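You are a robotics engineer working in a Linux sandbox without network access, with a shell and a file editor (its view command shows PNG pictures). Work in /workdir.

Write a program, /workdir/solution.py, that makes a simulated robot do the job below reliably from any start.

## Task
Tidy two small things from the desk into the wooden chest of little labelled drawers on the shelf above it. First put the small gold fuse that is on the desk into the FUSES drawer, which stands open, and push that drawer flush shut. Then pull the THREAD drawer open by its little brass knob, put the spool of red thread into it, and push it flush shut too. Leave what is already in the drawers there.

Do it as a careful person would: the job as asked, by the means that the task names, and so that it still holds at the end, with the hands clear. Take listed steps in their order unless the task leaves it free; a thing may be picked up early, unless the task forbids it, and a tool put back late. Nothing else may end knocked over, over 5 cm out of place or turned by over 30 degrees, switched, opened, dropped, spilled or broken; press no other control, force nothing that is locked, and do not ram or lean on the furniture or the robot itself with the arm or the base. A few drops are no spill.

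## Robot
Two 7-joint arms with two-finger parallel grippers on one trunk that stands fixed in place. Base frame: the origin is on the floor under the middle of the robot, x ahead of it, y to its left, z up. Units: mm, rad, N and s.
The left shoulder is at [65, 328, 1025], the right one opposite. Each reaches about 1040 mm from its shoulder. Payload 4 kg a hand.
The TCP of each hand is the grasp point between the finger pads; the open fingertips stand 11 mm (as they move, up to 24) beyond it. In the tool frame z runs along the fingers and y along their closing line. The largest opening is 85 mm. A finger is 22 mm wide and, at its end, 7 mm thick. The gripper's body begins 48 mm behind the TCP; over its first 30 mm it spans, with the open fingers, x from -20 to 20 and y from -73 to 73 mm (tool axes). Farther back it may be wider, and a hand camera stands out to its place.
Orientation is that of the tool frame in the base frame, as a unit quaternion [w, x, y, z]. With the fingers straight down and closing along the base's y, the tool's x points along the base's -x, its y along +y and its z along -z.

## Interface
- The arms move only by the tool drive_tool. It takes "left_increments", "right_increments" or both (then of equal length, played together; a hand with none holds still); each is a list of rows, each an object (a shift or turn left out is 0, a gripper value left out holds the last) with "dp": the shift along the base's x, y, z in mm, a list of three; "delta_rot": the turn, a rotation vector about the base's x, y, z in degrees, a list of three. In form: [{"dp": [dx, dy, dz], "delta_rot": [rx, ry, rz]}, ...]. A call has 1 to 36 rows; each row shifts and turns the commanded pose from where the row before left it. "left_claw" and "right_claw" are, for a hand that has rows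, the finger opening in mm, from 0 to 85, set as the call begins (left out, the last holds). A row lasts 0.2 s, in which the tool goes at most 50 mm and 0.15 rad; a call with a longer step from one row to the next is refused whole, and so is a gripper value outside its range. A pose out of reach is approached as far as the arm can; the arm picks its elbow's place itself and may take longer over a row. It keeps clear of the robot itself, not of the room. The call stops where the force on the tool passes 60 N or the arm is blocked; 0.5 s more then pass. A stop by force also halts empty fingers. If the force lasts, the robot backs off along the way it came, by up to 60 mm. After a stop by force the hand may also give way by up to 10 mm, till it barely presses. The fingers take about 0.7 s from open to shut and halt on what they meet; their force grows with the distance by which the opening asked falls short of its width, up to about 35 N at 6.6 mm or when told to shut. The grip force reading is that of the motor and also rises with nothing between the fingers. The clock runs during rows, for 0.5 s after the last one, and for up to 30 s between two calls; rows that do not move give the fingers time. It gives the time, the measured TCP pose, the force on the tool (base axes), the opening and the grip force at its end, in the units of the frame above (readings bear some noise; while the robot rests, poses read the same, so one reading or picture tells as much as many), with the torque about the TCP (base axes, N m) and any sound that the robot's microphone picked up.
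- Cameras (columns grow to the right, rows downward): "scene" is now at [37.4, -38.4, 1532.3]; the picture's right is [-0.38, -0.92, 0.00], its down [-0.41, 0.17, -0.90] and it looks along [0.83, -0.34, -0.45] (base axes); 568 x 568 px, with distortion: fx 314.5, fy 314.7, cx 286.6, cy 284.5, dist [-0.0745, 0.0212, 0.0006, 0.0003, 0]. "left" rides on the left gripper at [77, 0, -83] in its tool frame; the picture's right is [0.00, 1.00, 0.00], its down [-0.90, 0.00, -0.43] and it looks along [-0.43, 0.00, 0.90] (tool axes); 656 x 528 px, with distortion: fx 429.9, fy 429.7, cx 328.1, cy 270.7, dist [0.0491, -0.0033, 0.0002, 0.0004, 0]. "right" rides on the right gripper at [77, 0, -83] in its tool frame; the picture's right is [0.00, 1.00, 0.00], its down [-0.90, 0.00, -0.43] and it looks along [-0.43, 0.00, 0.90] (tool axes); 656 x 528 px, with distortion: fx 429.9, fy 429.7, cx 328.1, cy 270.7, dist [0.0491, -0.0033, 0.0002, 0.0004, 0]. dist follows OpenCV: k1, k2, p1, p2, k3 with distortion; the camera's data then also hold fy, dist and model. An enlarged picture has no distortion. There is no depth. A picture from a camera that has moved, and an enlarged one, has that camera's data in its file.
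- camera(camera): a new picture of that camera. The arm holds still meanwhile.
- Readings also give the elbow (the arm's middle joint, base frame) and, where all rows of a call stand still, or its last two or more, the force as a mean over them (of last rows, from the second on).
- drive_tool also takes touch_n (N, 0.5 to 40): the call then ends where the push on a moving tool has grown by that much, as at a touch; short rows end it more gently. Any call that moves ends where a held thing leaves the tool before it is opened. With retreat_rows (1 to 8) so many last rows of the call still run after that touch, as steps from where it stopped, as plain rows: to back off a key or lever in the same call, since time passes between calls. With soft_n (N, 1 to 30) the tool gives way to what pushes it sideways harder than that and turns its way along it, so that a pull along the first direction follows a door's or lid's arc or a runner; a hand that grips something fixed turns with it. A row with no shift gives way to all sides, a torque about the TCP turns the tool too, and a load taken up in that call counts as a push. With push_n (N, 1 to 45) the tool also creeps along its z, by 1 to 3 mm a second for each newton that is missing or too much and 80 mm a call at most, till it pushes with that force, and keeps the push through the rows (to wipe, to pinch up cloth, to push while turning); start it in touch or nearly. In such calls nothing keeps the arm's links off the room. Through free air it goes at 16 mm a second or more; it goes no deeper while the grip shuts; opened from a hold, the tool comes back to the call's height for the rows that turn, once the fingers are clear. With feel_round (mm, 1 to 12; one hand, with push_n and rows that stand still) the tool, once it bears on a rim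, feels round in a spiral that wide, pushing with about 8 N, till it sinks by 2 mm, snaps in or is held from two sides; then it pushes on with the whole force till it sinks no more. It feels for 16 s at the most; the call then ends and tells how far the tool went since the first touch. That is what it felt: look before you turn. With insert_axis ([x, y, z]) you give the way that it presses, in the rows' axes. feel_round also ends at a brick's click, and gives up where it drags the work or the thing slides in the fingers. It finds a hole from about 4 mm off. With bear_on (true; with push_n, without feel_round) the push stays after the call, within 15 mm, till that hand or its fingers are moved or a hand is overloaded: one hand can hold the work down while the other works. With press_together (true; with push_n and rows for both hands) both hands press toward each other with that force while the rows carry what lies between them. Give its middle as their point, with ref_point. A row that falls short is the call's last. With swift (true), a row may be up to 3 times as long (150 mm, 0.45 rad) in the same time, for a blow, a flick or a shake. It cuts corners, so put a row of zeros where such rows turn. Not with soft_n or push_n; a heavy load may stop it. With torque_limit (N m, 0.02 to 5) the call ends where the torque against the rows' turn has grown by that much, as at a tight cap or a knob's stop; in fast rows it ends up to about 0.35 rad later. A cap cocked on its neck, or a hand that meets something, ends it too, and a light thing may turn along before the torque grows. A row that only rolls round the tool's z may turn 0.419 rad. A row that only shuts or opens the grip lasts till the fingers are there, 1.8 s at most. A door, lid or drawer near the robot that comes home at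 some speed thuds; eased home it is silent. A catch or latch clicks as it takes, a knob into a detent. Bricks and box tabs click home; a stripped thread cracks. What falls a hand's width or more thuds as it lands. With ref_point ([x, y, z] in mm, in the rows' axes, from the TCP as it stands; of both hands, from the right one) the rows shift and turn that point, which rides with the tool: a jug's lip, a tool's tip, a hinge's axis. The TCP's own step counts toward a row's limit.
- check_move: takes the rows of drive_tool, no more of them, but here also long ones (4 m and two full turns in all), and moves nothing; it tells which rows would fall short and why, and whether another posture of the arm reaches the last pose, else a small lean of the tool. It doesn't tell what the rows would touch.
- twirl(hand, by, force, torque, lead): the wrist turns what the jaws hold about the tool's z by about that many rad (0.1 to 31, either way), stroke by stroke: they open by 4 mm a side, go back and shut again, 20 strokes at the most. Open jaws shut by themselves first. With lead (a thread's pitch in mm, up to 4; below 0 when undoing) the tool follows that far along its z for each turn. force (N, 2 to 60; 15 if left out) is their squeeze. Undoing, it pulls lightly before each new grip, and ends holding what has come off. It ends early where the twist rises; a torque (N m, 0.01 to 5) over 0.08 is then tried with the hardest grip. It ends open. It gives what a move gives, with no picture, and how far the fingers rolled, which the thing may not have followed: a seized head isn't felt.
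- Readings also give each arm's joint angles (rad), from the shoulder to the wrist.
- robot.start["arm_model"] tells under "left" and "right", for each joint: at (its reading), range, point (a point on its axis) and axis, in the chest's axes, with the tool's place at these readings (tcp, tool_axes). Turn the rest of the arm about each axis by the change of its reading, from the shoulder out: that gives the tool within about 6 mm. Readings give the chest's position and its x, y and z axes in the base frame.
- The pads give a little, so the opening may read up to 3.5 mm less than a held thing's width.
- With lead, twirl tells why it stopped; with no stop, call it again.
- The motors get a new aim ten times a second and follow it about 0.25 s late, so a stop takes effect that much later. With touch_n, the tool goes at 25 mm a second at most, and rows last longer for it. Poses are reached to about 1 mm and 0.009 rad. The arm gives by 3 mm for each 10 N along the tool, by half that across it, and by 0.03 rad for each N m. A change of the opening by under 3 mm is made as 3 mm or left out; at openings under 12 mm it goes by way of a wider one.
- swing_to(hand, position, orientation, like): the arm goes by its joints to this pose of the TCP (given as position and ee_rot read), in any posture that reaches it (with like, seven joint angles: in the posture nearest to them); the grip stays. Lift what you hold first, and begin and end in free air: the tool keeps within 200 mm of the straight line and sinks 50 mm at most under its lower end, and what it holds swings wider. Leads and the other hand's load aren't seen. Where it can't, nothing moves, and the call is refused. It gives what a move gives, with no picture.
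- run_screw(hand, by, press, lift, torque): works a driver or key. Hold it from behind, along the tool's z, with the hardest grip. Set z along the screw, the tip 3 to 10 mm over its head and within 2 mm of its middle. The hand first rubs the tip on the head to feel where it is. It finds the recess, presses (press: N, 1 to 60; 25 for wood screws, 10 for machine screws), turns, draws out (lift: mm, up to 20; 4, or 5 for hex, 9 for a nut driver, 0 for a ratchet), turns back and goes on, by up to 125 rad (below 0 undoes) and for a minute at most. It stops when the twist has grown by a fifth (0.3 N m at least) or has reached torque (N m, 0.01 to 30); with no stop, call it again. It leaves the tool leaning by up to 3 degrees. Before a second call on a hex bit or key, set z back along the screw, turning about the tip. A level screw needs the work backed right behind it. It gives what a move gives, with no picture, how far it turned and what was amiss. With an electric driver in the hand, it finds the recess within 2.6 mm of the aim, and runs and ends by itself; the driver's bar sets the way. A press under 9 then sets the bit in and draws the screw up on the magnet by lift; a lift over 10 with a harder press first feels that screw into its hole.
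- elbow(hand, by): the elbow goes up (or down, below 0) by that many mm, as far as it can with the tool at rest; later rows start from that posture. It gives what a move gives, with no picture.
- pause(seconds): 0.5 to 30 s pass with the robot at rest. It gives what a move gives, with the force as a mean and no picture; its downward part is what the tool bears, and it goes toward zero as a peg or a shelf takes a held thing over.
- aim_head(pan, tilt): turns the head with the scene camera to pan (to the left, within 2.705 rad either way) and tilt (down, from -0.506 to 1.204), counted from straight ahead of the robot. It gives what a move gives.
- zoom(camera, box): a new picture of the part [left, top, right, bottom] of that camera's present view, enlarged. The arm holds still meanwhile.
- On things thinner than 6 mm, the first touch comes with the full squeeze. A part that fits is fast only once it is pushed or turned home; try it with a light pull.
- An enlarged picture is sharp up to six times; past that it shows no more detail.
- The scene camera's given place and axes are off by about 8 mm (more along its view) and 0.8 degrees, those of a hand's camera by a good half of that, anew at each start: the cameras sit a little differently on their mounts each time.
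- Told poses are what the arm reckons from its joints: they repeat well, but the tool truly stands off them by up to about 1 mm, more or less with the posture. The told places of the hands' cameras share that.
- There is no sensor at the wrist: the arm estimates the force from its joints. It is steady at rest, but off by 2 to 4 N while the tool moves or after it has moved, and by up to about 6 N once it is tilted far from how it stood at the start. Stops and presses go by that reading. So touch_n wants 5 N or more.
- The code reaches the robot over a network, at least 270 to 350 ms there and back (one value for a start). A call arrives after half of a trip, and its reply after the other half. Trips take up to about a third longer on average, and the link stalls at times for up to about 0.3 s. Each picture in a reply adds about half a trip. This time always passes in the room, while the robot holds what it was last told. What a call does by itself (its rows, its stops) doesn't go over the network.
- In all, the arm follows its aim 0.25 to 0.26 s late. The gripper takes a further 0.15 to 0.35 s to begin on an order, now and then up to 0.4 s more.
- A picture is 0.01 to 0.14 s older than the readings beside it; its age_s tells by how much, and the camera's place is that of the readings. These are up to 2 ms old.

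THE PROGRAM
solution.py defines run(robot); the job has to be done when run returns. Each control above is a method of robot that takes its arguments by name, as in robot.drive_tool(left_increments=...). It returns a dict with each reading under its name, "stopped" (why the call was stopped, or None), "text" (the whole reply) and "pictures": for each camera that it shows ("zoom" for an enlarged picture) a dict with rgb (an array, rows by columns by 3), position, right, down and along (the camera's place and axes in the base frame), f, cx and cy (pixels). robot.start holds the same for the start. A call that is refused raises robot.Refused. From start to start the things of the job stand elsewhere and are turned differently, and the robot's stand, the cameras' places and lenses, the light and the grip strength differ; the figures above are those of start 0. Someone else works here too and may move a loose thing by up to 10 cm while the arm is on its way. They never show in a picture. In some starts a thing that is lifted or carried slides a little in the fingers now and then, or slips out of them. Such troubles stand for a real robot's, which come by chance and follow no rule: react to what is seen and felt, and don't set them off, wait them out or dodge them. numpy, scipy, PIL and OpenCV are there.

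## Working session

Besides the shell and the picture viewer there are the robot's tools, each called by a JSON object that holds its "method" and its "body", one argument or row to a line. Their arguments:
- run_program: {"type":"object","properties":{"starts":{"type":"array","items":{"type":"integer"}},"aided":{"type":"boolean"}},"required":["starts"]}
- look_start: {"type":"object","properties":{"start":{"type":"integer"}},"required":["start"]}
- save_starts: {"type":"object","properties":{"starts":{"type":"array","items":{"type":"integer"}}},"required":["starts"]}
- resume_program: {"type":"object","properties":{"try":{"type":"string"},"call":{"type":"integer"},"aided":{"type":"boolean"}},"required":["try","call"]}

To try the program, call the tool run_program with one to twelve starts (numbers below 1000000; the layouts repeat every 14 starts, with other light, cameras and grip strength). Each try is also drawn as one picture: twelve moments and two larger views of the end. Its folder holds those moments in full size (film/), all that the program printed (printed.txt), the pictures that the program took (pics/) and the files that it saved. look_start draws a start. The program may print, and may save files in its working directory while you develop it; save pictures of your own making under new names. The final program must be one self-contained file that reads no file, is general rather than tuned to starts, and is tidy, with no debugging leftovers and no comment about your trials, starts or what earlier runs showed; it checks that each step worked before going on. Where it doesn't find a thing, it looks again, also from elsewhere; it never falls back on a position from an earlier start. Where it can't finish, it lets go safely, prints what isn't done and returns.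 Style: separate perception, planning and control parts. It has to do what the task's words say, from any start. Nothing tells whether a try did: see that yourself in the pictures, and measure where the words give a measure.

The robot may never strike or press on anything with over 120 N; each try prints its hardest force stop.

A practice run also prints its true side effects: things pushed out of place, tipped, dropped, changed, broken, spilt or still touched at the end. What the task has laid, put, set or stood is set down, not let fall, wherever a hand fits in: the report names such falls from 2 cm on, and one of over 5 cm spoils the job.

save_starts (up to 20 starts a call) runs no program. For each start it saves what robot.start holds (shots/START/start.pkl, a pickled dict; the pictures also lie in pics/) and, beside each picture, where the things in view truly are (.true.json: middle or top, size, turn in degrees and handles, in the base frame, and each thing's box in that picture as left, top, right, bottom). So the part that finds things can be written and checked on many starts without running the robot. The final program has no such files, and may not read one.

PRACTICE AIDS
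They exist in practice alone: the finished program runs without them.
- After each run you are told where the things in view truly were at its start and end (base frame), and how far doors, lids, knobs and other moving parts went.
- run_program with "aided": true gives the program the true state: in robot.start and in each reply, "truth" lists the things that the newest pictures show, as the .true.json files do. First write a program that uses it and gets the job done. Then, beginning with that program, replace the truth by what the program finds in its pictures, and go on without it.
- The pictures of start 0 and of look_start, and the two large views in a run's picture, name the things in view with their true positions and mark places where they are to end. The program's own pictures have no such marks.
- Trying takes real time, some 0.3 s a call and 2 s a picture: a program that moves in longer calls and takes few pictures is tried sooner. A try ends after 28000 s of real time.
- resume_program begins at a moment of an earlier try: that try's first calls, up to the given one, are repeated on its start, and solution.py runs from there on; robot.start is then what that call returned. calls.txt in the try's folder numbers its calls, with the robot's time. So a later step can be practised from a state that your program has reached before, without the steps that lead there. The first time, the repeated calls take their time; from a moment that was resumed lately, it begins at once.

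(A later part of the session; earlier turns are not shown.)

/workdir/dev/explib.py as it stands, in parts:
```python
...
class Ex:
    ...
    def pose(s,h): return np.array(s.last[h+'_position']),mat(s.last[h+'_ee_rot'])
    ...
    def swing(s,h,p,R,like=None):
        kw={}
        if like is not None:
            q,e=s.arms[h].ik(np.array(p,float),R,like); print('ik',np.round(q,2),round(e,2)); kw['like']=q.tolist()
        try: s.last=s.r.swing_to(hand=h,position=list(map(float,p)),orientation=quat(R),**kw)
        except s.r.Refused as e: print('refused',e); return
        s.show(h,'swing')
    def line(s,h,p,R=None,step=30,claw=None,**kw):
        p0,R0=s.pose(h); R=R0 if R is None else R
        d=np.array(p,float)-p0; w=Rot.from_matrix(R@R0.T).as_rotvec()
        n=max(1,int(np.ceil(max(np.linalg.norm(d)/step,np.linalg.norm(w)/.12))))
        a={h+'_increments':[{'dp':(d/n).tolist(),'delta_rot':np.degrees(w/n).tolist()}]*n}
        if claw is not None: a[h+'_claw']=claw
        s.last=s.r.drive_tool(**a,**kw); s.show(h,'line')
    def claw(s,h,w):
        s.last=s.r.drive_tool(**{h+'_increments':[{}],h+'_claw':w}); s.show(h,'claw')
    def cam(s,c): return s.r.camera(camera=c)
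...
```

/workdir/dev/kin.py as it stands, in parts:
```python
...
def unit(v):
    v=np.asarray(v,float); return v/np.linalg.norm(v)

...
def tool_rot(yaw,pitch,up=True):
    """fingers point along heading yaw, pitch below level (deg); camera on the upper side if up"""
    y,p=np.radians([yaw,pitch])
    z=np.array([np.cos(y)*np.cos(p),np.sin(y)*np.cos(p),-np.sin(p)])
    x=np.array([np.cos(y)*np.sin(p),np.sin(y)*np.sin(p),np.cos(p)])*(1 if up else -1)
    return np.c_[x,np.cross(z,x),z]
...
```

View /workdir/pics/g1.png

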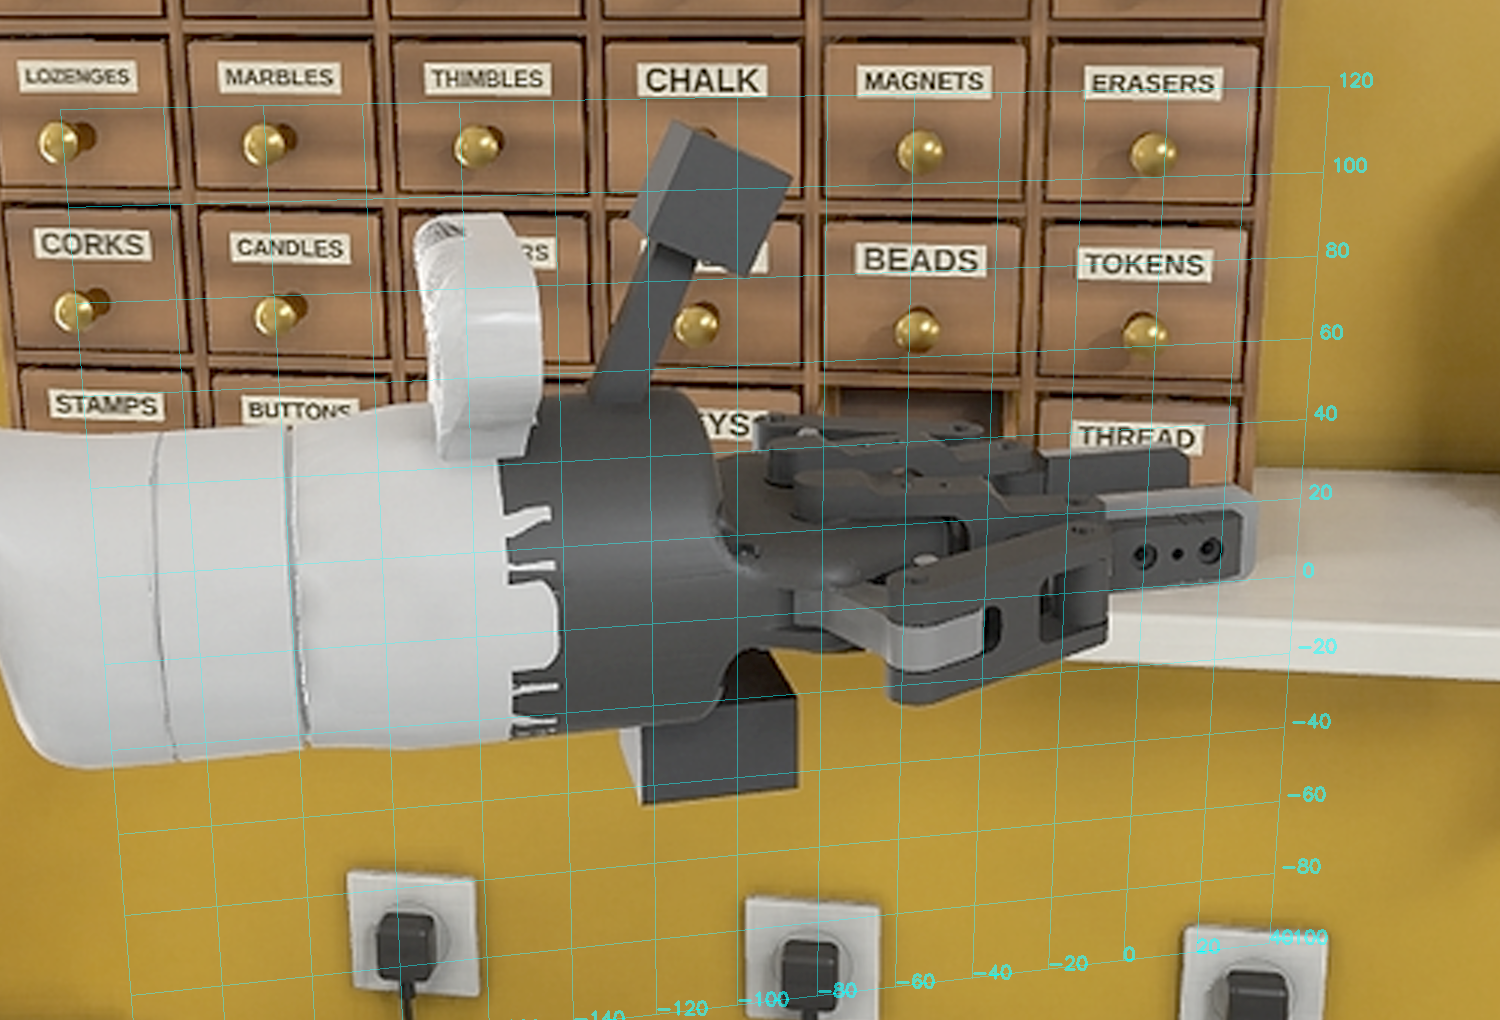

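View /workdir/pics/g2.png

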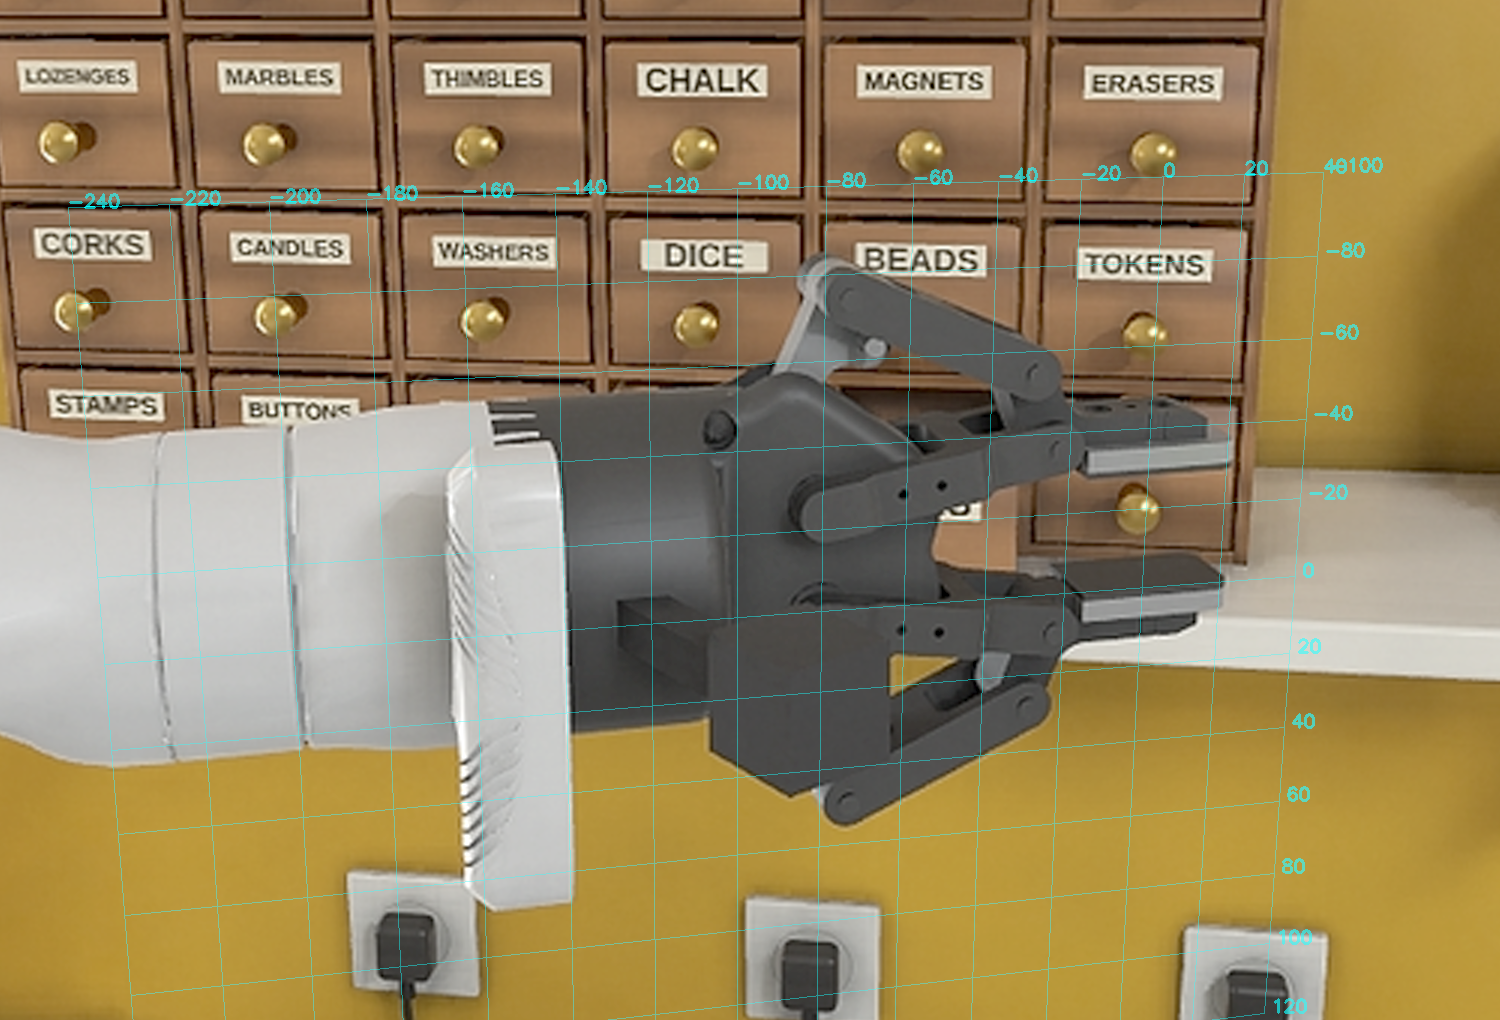

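```bash
cd /workdir/dev; cat > t2.py <<'E'
from kin import *
import itertools
def box(x,y,z,step=3):
    g=[np.linspace(a,b,max(2,int(np.ceil((b-a)/step))+1)) for a,b in(x,y,z)]
    P=np.array(np.meshgrid(*g)).reshape(3,-1).T
    lo=np.array([x[0],y[0],z[0]]);hi=np.array([x[1],y[1],z[1]])
    return P[((P==lo)|(P==hi)).any(1)]
def link(a,b,r,hx,step=3):
    a,b=np.array(a,float),np.array(b,float);L=np.linalg.norm(b-a);d=(b-a)/L
    P=box((-hx,hx),(-r,r),(-r*.7,L+r*.7),step)
    yz=a+P[:,2:3]*d+P[:,1:2]*np.array([d[1],-d[0]])
    return np.c_[P[:,0],yz]
def hand(w):
    ly=w/2-5.7;lz=np.sqrt(57.5**2-ly**2);tip=lz-33
    ang=np.arctan2(ly,lz)-np.arctan2(37,44)
    c,s=np.cos(ang),np.sin(ang);dr=np.array([30.6+31.5*c-3.8*s,-83.5-31.5*s-3.8*c])
    F=np.vstack([box((-11,11),(w/2,w/2+7),(tip-37.5,tip)),box((-8,8),(w/2+7,w/2+13),(tip-40,tip-6)),
      link((w/2+25.5,tip-51),dr,5.5,13.5),link((13.2,-77.5),(w/2+7.5,tip-44.5),6,19.5),link((w/2+7.5,tip-44.5),(w/2+25.5,tip-51),6,8)])
    return np.vstack([F,F*[1,-1,1],box((-20,20),(-42,42),(-97,-63),5),box((-68,-38),(-20,20),(-117,-78),5),box((-39,39),(-39,39),(-140,-97),6),box((66,102),(-21,21),(-100,-61),6)]),tip
def lowest(P,opening=110):
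    """P rel. tip (a,b,z) -> lowest tip z so nothing touches"""
    m=2
    a,b,z=P.T
    out=(a>-m)&(abs(b)<46.5+m); ins=(a>5+m)&(abs(b)<41.5-m)
    g=np.where(ins,1239,np.where(out,1306,0.))
    g=np.where((a>-32-m)&(a<=-m)&(abs(b)<10+m),1269,g)
    return (g+m-z).max()
for w,name in[(30,'fuse'),(36,'spool')]:
  H,tip=hand(w)
  for pitch in[25,30,35,40,45,50]:
    row=[]
    for yaw in[0,10,20,30,40]:
        R=tool_rot(yaw,pitch);P=(H-[0,0,tip])@R.T
        best=min((lowest(P+[a,b,0]),a,b) for a in range(50,101,5) for b in range(-16,17,2) if (P[:,0]+a).max()<108 and (P[P[:,2]>50,0]+a).max()<75)
        row.append('%d(%d,%d)'%(best[0]-11*np.cos(np.radians(pitch))-1239,best[1],best[2]))
    print(name,pitch,row)
E
python3 t2.py
```

```text
fuse 25 ['50(75,-10)', '50(75,-2)', '51(75,8)', '52(75,14)', '55(65,16)']
fuse 30 ['46(70,-10)', '46(75,-2)', '47(75,6)', '48(70,12)', '49(70,16)']
fuse 35 ['43(65,-10)', '43(70,-2)', '43(70,6)', '45(70,12)', '45(65,16)']
fuse 40 ['40(65,-10)', '40(65,-2)', '41(65,4)', '47(60,8)', '47(60,12)']
fuse 45 ['37(60,-8)', '44(55,-2)', '46(55,-2)', '47(50,-2)', '46(50,2)']Traceback (most recent call last):
  File "/workdir/dev/t2.py", line 34, in <module>
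    best=min((lowest(P+[a,b,0]),a,b) for a in range(50,101,5) for b in range(-16,17,2) if (P[:,0]+a).max()<108 and (P[P[:,2]>50,0]+a).max()<75)
ValueError: min() iterable argument is empty
```

```bash
cd /workdir; cat > dev/main.py <<'E'
def run(robot):
    e=Ex(robot)
    T={}
    def upd(r):
        for t in r['truth']:
            if t['name']=='thread spool' and t['centre'][2]>1200: T['spool_in']=t; print('in',t); continue
            T[t['name']]=t
    upd(robot.start)
    t=T['fuses drawer']; a=unit(t['axis']); o=np.array(t['handles'][0])-a*t['now']; o[2]=0
    u=-a; v=np.cross([0,0,1],u); M=np.c_[u,v,[0,0,1]]; yaw0=np.degrees(np.arctan2(u[1],u[0]))
    W=lambda *p:o+M@np.array(p,float)
    sh={'left':np.array([60,330,1025.]),'right':np.array([60,-330,1025.])}
    best=lambda p:min(sh,key=lambda h:np.linalg.norm(sh[h]-p))
    def head(h,p): d=p-sh[h]; return np.degrees(np.arctan2(d[1],d[0]))
    def home(h,swing=False):
        s=1 if h=='left' else -1
        if swing: e.swing(h,[400,330*s,1150],tool_rot(0,55),like=[0,0,0,1.6,0,1,0])
        else: e.line(h,[400,330*s,1150],tool_rot(0,55))
    home('left',1);home('right',1)
    upd(e.cam('scene'))
    def pick(h,name,corner):
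        p=np.array(T[name]['centre']);R=tool_rot(head(h,p),48)
        e.line(h,p+[0,0,150]-60*R[:,2],R,claw=50)
        upd(e.cam(h)); p=np.array(T[name]['centre']); print(name,p)
        g=np.r_[p[:2],760+corner]-R@[-11,0,23.5]
        e.line(h,g+[0,0,50],R); e.cam(h)
        e.line(h,g,R,step=10);e.cam(h)
        e.claw(h,0);e.cam(h)
        e.line(h,g+[0,0,100],R,step=15);print([t for t in e.cam(h)['truth'] if t['name']==name])
    def place(h,name,vv,a):
        tip=W(24-110+a,vv,1296); yaw=head(h,tip)
        yaw=yaw0+np.clip(yaw-yaw0,-25,25)
        for pitch in range(38,15,-1):
            R=tool_rot(yaw,pitch)
            if np.linalg.norm(tip+[0,0,55]-333*R[:,2]-sh[h])<730 :break
        print('pitch',pitch,'yaw',yaw-yaw0)
        tip=W(24-110+a,vv+(yaw-yaw0-10)*.5*(yaw>yaw0+10)+(yaw-yaw0+10)*.5*(yaw<yaw0-10),1296)
        g=tip-24*R[:,2]; f=unit(R[:,2]*[1,1,0])
        p0,_=e.pose(h)
        q=g-220*f; q[2]=p0[2]+60
        e.line(h,q,tool_rot(yaw,48))
        e.line(h,g-170*f+[0,0,55],R);print([t for t in e.cam(h)['truth'] if t['name']==name])
        e.line(h,g+[0,0,55],R); e.cam(h)
        e.line(h,g+[0,0,8],R,step=10)
        e.line(h,g-[0,0,20],R,step=2,touch_n=6); print('tip z',(e.pose(h)[0]+24*R[:,2]).round(1), e.last['text'][:300])
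        e.line(h,e.pose(h)[0]+[0,0,2],R)
        print([t for t in e.cam(h)['truth'] if t['name']==name])
        e.claw(h,e.last[h+'_opening']+9);print([t for t in e.cam(h)['truth'] if t['name']==name])
        e.line(h,g+[0,0,45],R,step=10);e.cam(h)
        e.line(h,g-130*f+[0,0,45],R)
    def push(h,vv):
        R=tool_rot(yaw0,15)
        e.line(h,W(-160,vv,1259)-24*R[:,2],R,claw=28);e.cam(h)
        e.line(h,W(-95,vv,1259)-24*R[:,2],R,step=15)
        e.line(h,W(-30,vv,1259)-24*R[:,2],R,step=6)
        e.line(h,W(12,vv,1259)-24*R[:,2],R,step=6)
        e.line(h,W(35,vv,1259)-24*R[:,2],R,step=2,touch_n=20); print('tip',M.T@(e.pose(h)[0]+24*R[:,2]-o),e.last['text'][:200])
        e.line(h,W(-100,vv,1259)-24*R[:,2],R); print([(t['name'],t['now']) for t in e.cam(h)['truth'] if 'now' in t])
    def pull(h,vv):
        R=tool_rot(yaw0,15)
        e.line(h,W(-150,vv,1259)-12*R[:,2],R,claw=45);e.cam(h)
        e.line(h,W(0,vv,1259)-12*R[:,2],R,step=15);e.cam(h)
        e.claw(h,0);e.cam(h)
        e.line(h,W(-50,vv,1259)-12*R[:,2],R,step=5);e.cam(h)
        e.line(h,W(-111,vv,1259)-12*R[:,2],R,step=5);e.cam(h)
        e.claw(h,45)
        e.line(h,W(-170,vv,1259)-12*R[:,2],R,step=15)
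        e.line(h,W(-170,vv,1360),tool_rot(yaw0,28))
        e.line(h,W(-80,vv,1350),tool_rot(yaw0,28));upd(e.cam(h))
        e.line(h,W(-250,vv,1350),tool_rot(yaw0,35))
    h=best(W(0,0,1260))
    pick(h,'plug fuse',12);place(h,'plug fuse',0,72);push(h,0)
    e.line(h,W(-300,0,1259),tool_rot(yaw0,35))
    h2=best(W(0,-105,1260))
    if h2!=h: home(h)
    h=h2
    pull(h,-105)
    e.line(h,W(-300,-105,1000),tool_rot(yaw0,48))
    pick(h,'thread spool',26);place(h,'thread spool',-105,80);push(h,-105)
E
cat dev/kin.py dev/explib.py dev/main.py > solution.py
```

```text
(no output)
```

{"method": "run_program", "body": {
  "starts": [9,0],
  "aided": true
}}

```text
start 9: the program ran to its end; ended at 165 s after 86 calls; force stops 0; side effects: none; picture: runs/005_start9/film.png
truly, at the start (base frame, mm): plug fuse middle [641.0, 100.0, 774.0], turned -98.0 degrees; fuses drawer middle [894.0, 44.0, 1261.0], slid to 110.0 (shut 0.0, open 115.0); thread drawer middle [1004.0, -61.0, 1261.0], slid to 0.0 (shut 0.0, open 115.0); thread spool middle [611.0, 17.0, 782.0], turned 112.0 degrees; brooch middle [580.0, -240.0, 766.0], turned -90.0 degrees; rechargeable battery middle [580.0, -463.0, 766.0], turned -90.0 degrees; pill cup middle [600.0, 470.0, 780.0], turned -90.0 degrees
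truly, at the end (base frame, mm): fuses drawer middle [1004.0, 44.0, 1261.0], slid to -0.0 (shut 0.0, open 115.0); thread drawer middle [1004.0, -61.0, 1261.0], slid to -0.0 (shut 0.0, open 115.0); thread spool middle [635.0, 47.0, 774.0], turned 141.0 degrees; tokens drawer middle [1002.0, -61.0, 1346.0], slid to 1.5 (shut 0.0, open 115.0); thread spool middle [1020.0, -73.0, 1261.0], turned -90.0 degrees; beads drawer middle [1004.0, 44.0, 1346.0], slid to -0.0 (shut 0.0, open 115.0); erasers drawer middle [1004.0, -61.0, 1431.0], slid to -0.0 (shut 0.0, open 115.0); magnets drawer middle [1004.0, 44.0, 1431.0], slid to 0.0 (shut 0.0, open 115.0); keys drawer middle [1004.0, 149.0, 1261.0], slid to 0.0 (shut 0.0, open 115.0); dice drawer middle [1004.0, 149.0, 1346.0], slid to 0.0 (shut 0.0, open 115.0); studs drawer middle [1004.0, -61.0, 1516.0], slid to 0.0 (shut 0.0, open 115.0); chalk drawer middle [1004.0, 149.0, 1431.0], slid to 0.0 (shut 0.0, open 115.0); rings drawer middle [1004.0, 44.0, 1516.0], slid to 0.0 (shut 0.0, open 115.0); clock winding crank middle [908.0, -403.0, 1295.0], turned to 0.0 degrees (shut 0.0, open 360.0); coins drawer middle [1004.0, 254.0, 1261.0], slid to 0.0 (shut 0.0, open 115.0); washers drawer middle [1004.0, 254.0, 1346.0], slid to 0.0 (shut 0.0, open 115.0)
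truly, parts that move: fuses drawer slides from 0 (shut) to 115 (open) mm: 110 at the start, -0 to 110.1 on the way, -0 at the end; thread drawer slides from 0 (shut) to 115 (open) mm: 0 at the start, 0 to 111.9 on the way, -0 at the end; hearing aid dryer dry key slides from 0 (shut) to 4 (open) mm: -0 at the start, -0 to -0 on the way, -0 at the end; hearing aid dryer lid turns from 0 (shut) to 105 (open) degrees: -0 at the start, -0 to -0 on the way, -0 at the end; dose key slides from 0 (shut) to 4 (open) mm: -0 at the start, -0 to -0 on the way, -0 at the end; ultrasonic cleaner lid turns from 0 (shut) to 105 (open) degrees: -0 at the start, -0 to -0 on the way, -0 at the end; ultrasonic cleaner clean key slides from 0 (shut) to 4 (open) mm: -0 at the start, -0 to -0 on the way, -0 at the end; desk left top drawer slides from 0 (shut) to 368 (open) mm: 0 at the start, 0 to 0 on the way, 0 at the end
6, 0.604, 1.114, 0.787, -0.391] F [-2.0, 3.6, -0.5] op 9.6 0.1 el [365.1, -321.0, 1314.1] []
[{'name': 'thread spool', 'centre': [635.0, 47.0, 774.0], 'size': [30.0, 29.0, 44.0], 'yaw': 141.0, 'tilt': 90, 'foot_top_z': [754.0, 795.0]}, {'name': 'thread spool', 'centre': [853.0, -49.0, 1261.0], 'size': [30.0, 29.0, 44.0], 'yaw': -90.0, 'tilt': 0, 'foot_top_z': [1239.0, 1283.0]}, {'name': 'thread spool', 'centre': [908.0, -73.0, 1261.0], 'size': [30.0, 29.0, 44.0], 'yaw': -90.0, 'tilt': 0, 'foot_top_z': [1239.0, 1283.0]}]
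line 146.6 None [879.3, -64.2, 1331.4] q [0.159, 0.862, -1.045, 0.354, 1.066, 0.937, -0.22] F [-9.8, -2.7, -16.4] op 10.0 0.0 el [373.2, -288.0, 1303.0] []
line 149.3 None [752.5, -104.0, 1366.8] q [-0.272, 0.489, -1.117, 1.089, 1.023, 0.688, -0.599] F [-2.7, 0.9, -1.2] op 10.0 0.1 el [243.1, -390.0, 1398.9] []
line 151.5 None [722.1, -61.4, 1265.7] q [0.433, 0.375, -0.298, 1.447, 1.555, 0.716, -1.632] F [-0.9, -1.4, 0.2] op 28.0 0.1 el [201.0, -270.9, 1416.9] []
line 154.0 None [787.0, -60.7, 1264.7] q [0.394, 0.506, -0.29, 1.244, 1.494, 0.668, -1.499] F [-4.2, 0.9, -2.1] op 28.0 0.1 el [248.9, -257.9, 1393.8] []
line 157.1 None [851.3, -60.5, 1264.6] q [0.356, 0.653, -0.312, 0.997, 1.396, 0.646, -1.307] F [-5.1, 0.7, -1.5] op 28.0 0.3 el [300.0, -246.9, 1360.1] []
line 159.6 None [893.8, -61.5, 1265.2] q [0.332, 0.764, -0.356, 0.792, 1.309, 0.648, -1.127] F [-6.5, 3.3, -2.4] op 28.0 0.1 el [336.0, -241.0, 1330.1] []
line 162.5 stopped in row 10 (right hand): the force on the tool changed by as much as was asked; the commanded pose now lies on the row's line, as far along as the tool got [902.1, -60.5, 1266.4] q [0.335, 0.798, -0.37, 0.724, 1.276, 0.668, -1.072] F [-6.0, 1.6, 0.1] op 19.6 3.1 el [345.0, -237.0, 1319.9] ['heard: thud']
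tip [  20.28221983 -104.5        1260.18834292] time_s: 162.5
left_position: [400.4, 329.4, 1149.0]
left_ee_rot: [-0.002, 0.954, 0.0, 0.3]
left_wrist_force: [0.9, 3.2, -0.5]
left_moment: [-0.44, 0.13, -0.19]
left_opening: 27.6
left_finger_force: 0.
line 164.5 None [783.0, -62.4, 1265.0] q [0.422, 0.487, -0.232, 1.269, 1.477, 0.635, -1.504] F [-2.2, 1.5, 0.2] op 28.0 0.1 el [240.0, -254.9, 1397.0] []
[('fuses drawer', -0.0), ('thread drawer', -0.0), ('tokens drawer', 1.5), ('beads drawer', -0.0), ('erasers drawer', -0.0), ('magnets drawer', 0.0), ('keys drawer', 0.0), ('dice drawer', 0.0), ('studs drawer', 0.0), ('chalk drawer', 0.0), ('rings drawer', 0.0), ('clock winding crank', 0.0), ('coins drawer', 0.0)]

start 0: the program ran to its end; ended at 151 s after 85 calls; force stops 0; side effects: none; picture: runs/005_start0/film.png
truly, at the start (base frame, mm): plug fuse middle [671.0, -138.0, 774.0], turned 132.0 degrees; fuses drawer middle [875.0, -459.0, 1261.0], slid to 110.0 (shut 0.0, open 115.0); thread drawer middle [879.0, -611.0, 1261.0], slid to 0.0 (shut 0.0, open 115.0); thread spool middle [750.0, -272.0, 782.0], turned -157.0 degrees; brooch middle [453.0, -438.0, 766.0], turned -135.0 degrees; reading glasses middle [552.0, -339.0, 769.0], turned -135.0 degrees; Monday evening lid middle [480.0, -582.0, 784.0], turned to -0.0 degrees (shut 0.0, open 125.0); Tuesday evening lid middle [462.0, -600.0, 784.0], turned to -0.0 degrees (shut 0.0, open 125.0)
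truly, at the end (base frame, mm): fuses drawer middle [953.0, -537.0, 1261.0], slid to -0.0 (shut 0.0, open 115.0); thread drawer middle [879.0, -611.0, 1261.0], slid to 0.0 (shut 0.0, open 115.0); tokens drawer middle [879.0, -611.0, 1346.0], slid to 0.0 (shut 0.0, open 115.0); thread spool middle [880.0, -636.0, 1261.0], turned -140.0 degrees; beads drawer middle [953.0, -537.0, 1346.0], slid to 0.0 (shut 0.0, open 115.0); erasers drawer middle [879.0, -611.0, 1431.0], slid to -0.0 (shut 0.0, open 115.0); magnets drawer middle [953.0, -537.0, 1431.0], slid to 0.0 (shut 0.0, open 115.0); keys drawer middle [1027.0, -463.0, 1261.0], slid to 0.0 (shut 0.0, open 115.0); dice drawer middle [1027.0, -463.0, 1346.0], slid to 0.0 (shut 0.0, open 115.0); studs drawer middle [879.0, -611.0, 1516.0], slid to 0.0 (shut 0.0, open 115.0); chalk drawer middle [1027.0, -463.0, 1431.0], slid to 0.0 (shut 0.0, open 115.0); rings drawer middle [953.0, -537.0, 1516.0], slid to 0.0 (shut 0.0, open 115.0); clock winding crank middle [569.0, -786.0, 1295.0], turned to 0.0 degrees (shut 0.0, open 360.0); coins drawer middle [1102.0, -389.0, 1261.0], slid to 0.0 (shut 0.0, open 115.0); washers drawer middle [1102.0, -389.0, 1346.0], slid to 0.0 (shut 0.0, open 115.0); spares drawer middle [1027.0, -463.0, 1516.0], slid to 0.0 (shut 0.0, open 115.0)
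truly, parts that move: fuses drawer slides from 0 (shut) to 115 (open) mm: 110 at the start, -0 to 110.4 on the way, -0 at the end; thread drawer slides from 0 (shut) to 115 (open) mm: 0 at the start, 0 to 110.4 on the way, 0 at the end; Monday evening lid turns from 0 (shut) to 125 (open) degrees: -0 at the start, -0 to -0 on the way, -0 at the end; Tuesday evening lid turns from 0 (shut) to 125 (open) degrees: -0 at the start, -0 to -0 on the way, -0 at the end; hearing aid dryer dry key slides from 0 (shut) to 4 (open) mm: -0 at the start, -0 to -0 on the way, -0 at the end; hearing aid dryer lid turns from 0 (shut) to 105 (open) degrees: -0 at the start, -0 to -0 on the way, -0 at the end; ultrasonic cleaner clean key slides from 0 (shut) to 4 (open) mm: -0 at the start, -0 to -0 on the way, -0 at the end; ultrasonic cleaner lid turns from 0 (shut) to 105 (open) degrees: -0 at the start, -0 to -0 on the way, -0 at the end
, 0.529, 0.574, -0.326, 1.093, 0.014] F [0.9, 0.8, 1.1] op 37.2 0.1 el [294.0, -348.8, 1373.8] []
[{'name': 'thread spool', 'centre': [801.0, -530.0, 1304.0], 'size': [30.0, 29.0, 44.0], 'yaw': 164.0, 'tilt': 7, 'foot_top_z': [1280.0, 1328.0]}, {'name': 'thread spool', 'centre': [802.0, -552.0, 1261.0], 'size': [30.0, 29.0, 44.0], 'yaw': -135.0, 'tilt': 0, 'foot_top_z': [1239.0, 1283.0]}, {'name': 'thread spool', 'centre': [782.0, -498.0, 1261.0], 'size': [30.0, 29.0, 44.0], 'yaw': -135.0, 'tilt': 0, 'foot_top_z': [1239.0, 1283.0]}]
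line 131.2 None [790.6, -524.8, 1355.1] q [-0.093, 0.611, 0.52, 0.422, -0.342, 1.201, -0.009] F [0.1, -2.0, 0.8] op 37.2 0.2 el [302.1, -359.1, 1368.0] []
line 134.2 None [670.3, -481.0, 1354.6] q [0.243, 0.202, 0.579, 1.075, -0.052, 0.951, -0.072] F [1.5, -0.8, 1.2] op 37.2 0.1 el [147.0, -315.1, 1436.0] []
line 136.5 None [678.4, -411.1, 1265.3] q [1.155, 0.571, 1.407, 1.562, 0.62, 0.534, -1.276] F [2.0, -3.5, -0.1] op 28.4 0.0 el [164.2, -122.1, 1376.0] []
line 139.5 None [725.0, -457.8, 1265.7] q [0.904, 0.588, 1.257, 1.449, 0.564, 0.48, -1.197] F [0.6, -2.6, 1.4] op 28.4 0.0 el [215.0, -149.0, 1371.0] []
line 142.5 None [770.8, -502.2, 1265.3] q [0.665, 0.635, 1.108, 1.3, 0.494, 0.461, -1.114] F [-0.1, -0.1, 0.9] op 28.4 0.0 el [265.0, -180.0, 1360.1] []
line 144.9 None [799.8, -533.2, 1265.5] q [0.51, 0.668, 1.004, 1.183, 0.443, 0.466, -1.045] F [0.3, 2.2, 0.0] op 28.4 0.1 el [294.9, -207.9, 1351.9] []
line 148.0 stopped in row 11 (right hand): the force on the tool changed by as much as was asked; the commanded pose now lies on the row's line, as far along as the tool got [808.4, -539.5, 1265.2] q [0.466, 0.679, 0.97, 1.141, 0.422, 0.48, -1.026] F [-2.8, 3.8, 1.3] op 24.4 0.5 el [303.0, -216.9, 1348.9] ['heard: thud']
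tip [  22.00595346 -104.01540751 1258.98834292] time_s: 148.0
left_position: [399.9, 330.2, 1150.3]
left_ee_rot: [0.0, 0.954, -0.002, 0.3]
left_wrist_force: [1.9, -1.8, -1.9]
left_moment: [0.18, -0.15, 0.28]
left_opening: 85.1
left_finger_force: 0.
line 150.0 None [721.6, -455.7, 1265.1] q [0.92, 0.592, 1.272, 1.457, 0.562, 0.478, -1.201] F [1.4, -0.1, -0.4] op 28.4 0.0 el [212.9, -144.9, 1371.0] []
[('fuses drawer', -0.0), ('thread drawer', 0.0), ('tokens drawer', 0.0), ('beads drawer', 0.0), ('erasers drawer', -0.0), ('magnets drawer', 0.0), ('keys drawer', 0.0), ('dice drawer', 0.0), ('studs drawer', 0.0), ('chalk drawer', 0.0), ('rings drawer', 0.0), ('clock winding crank', 0.0), ('coins drawer', 0.0)]
```

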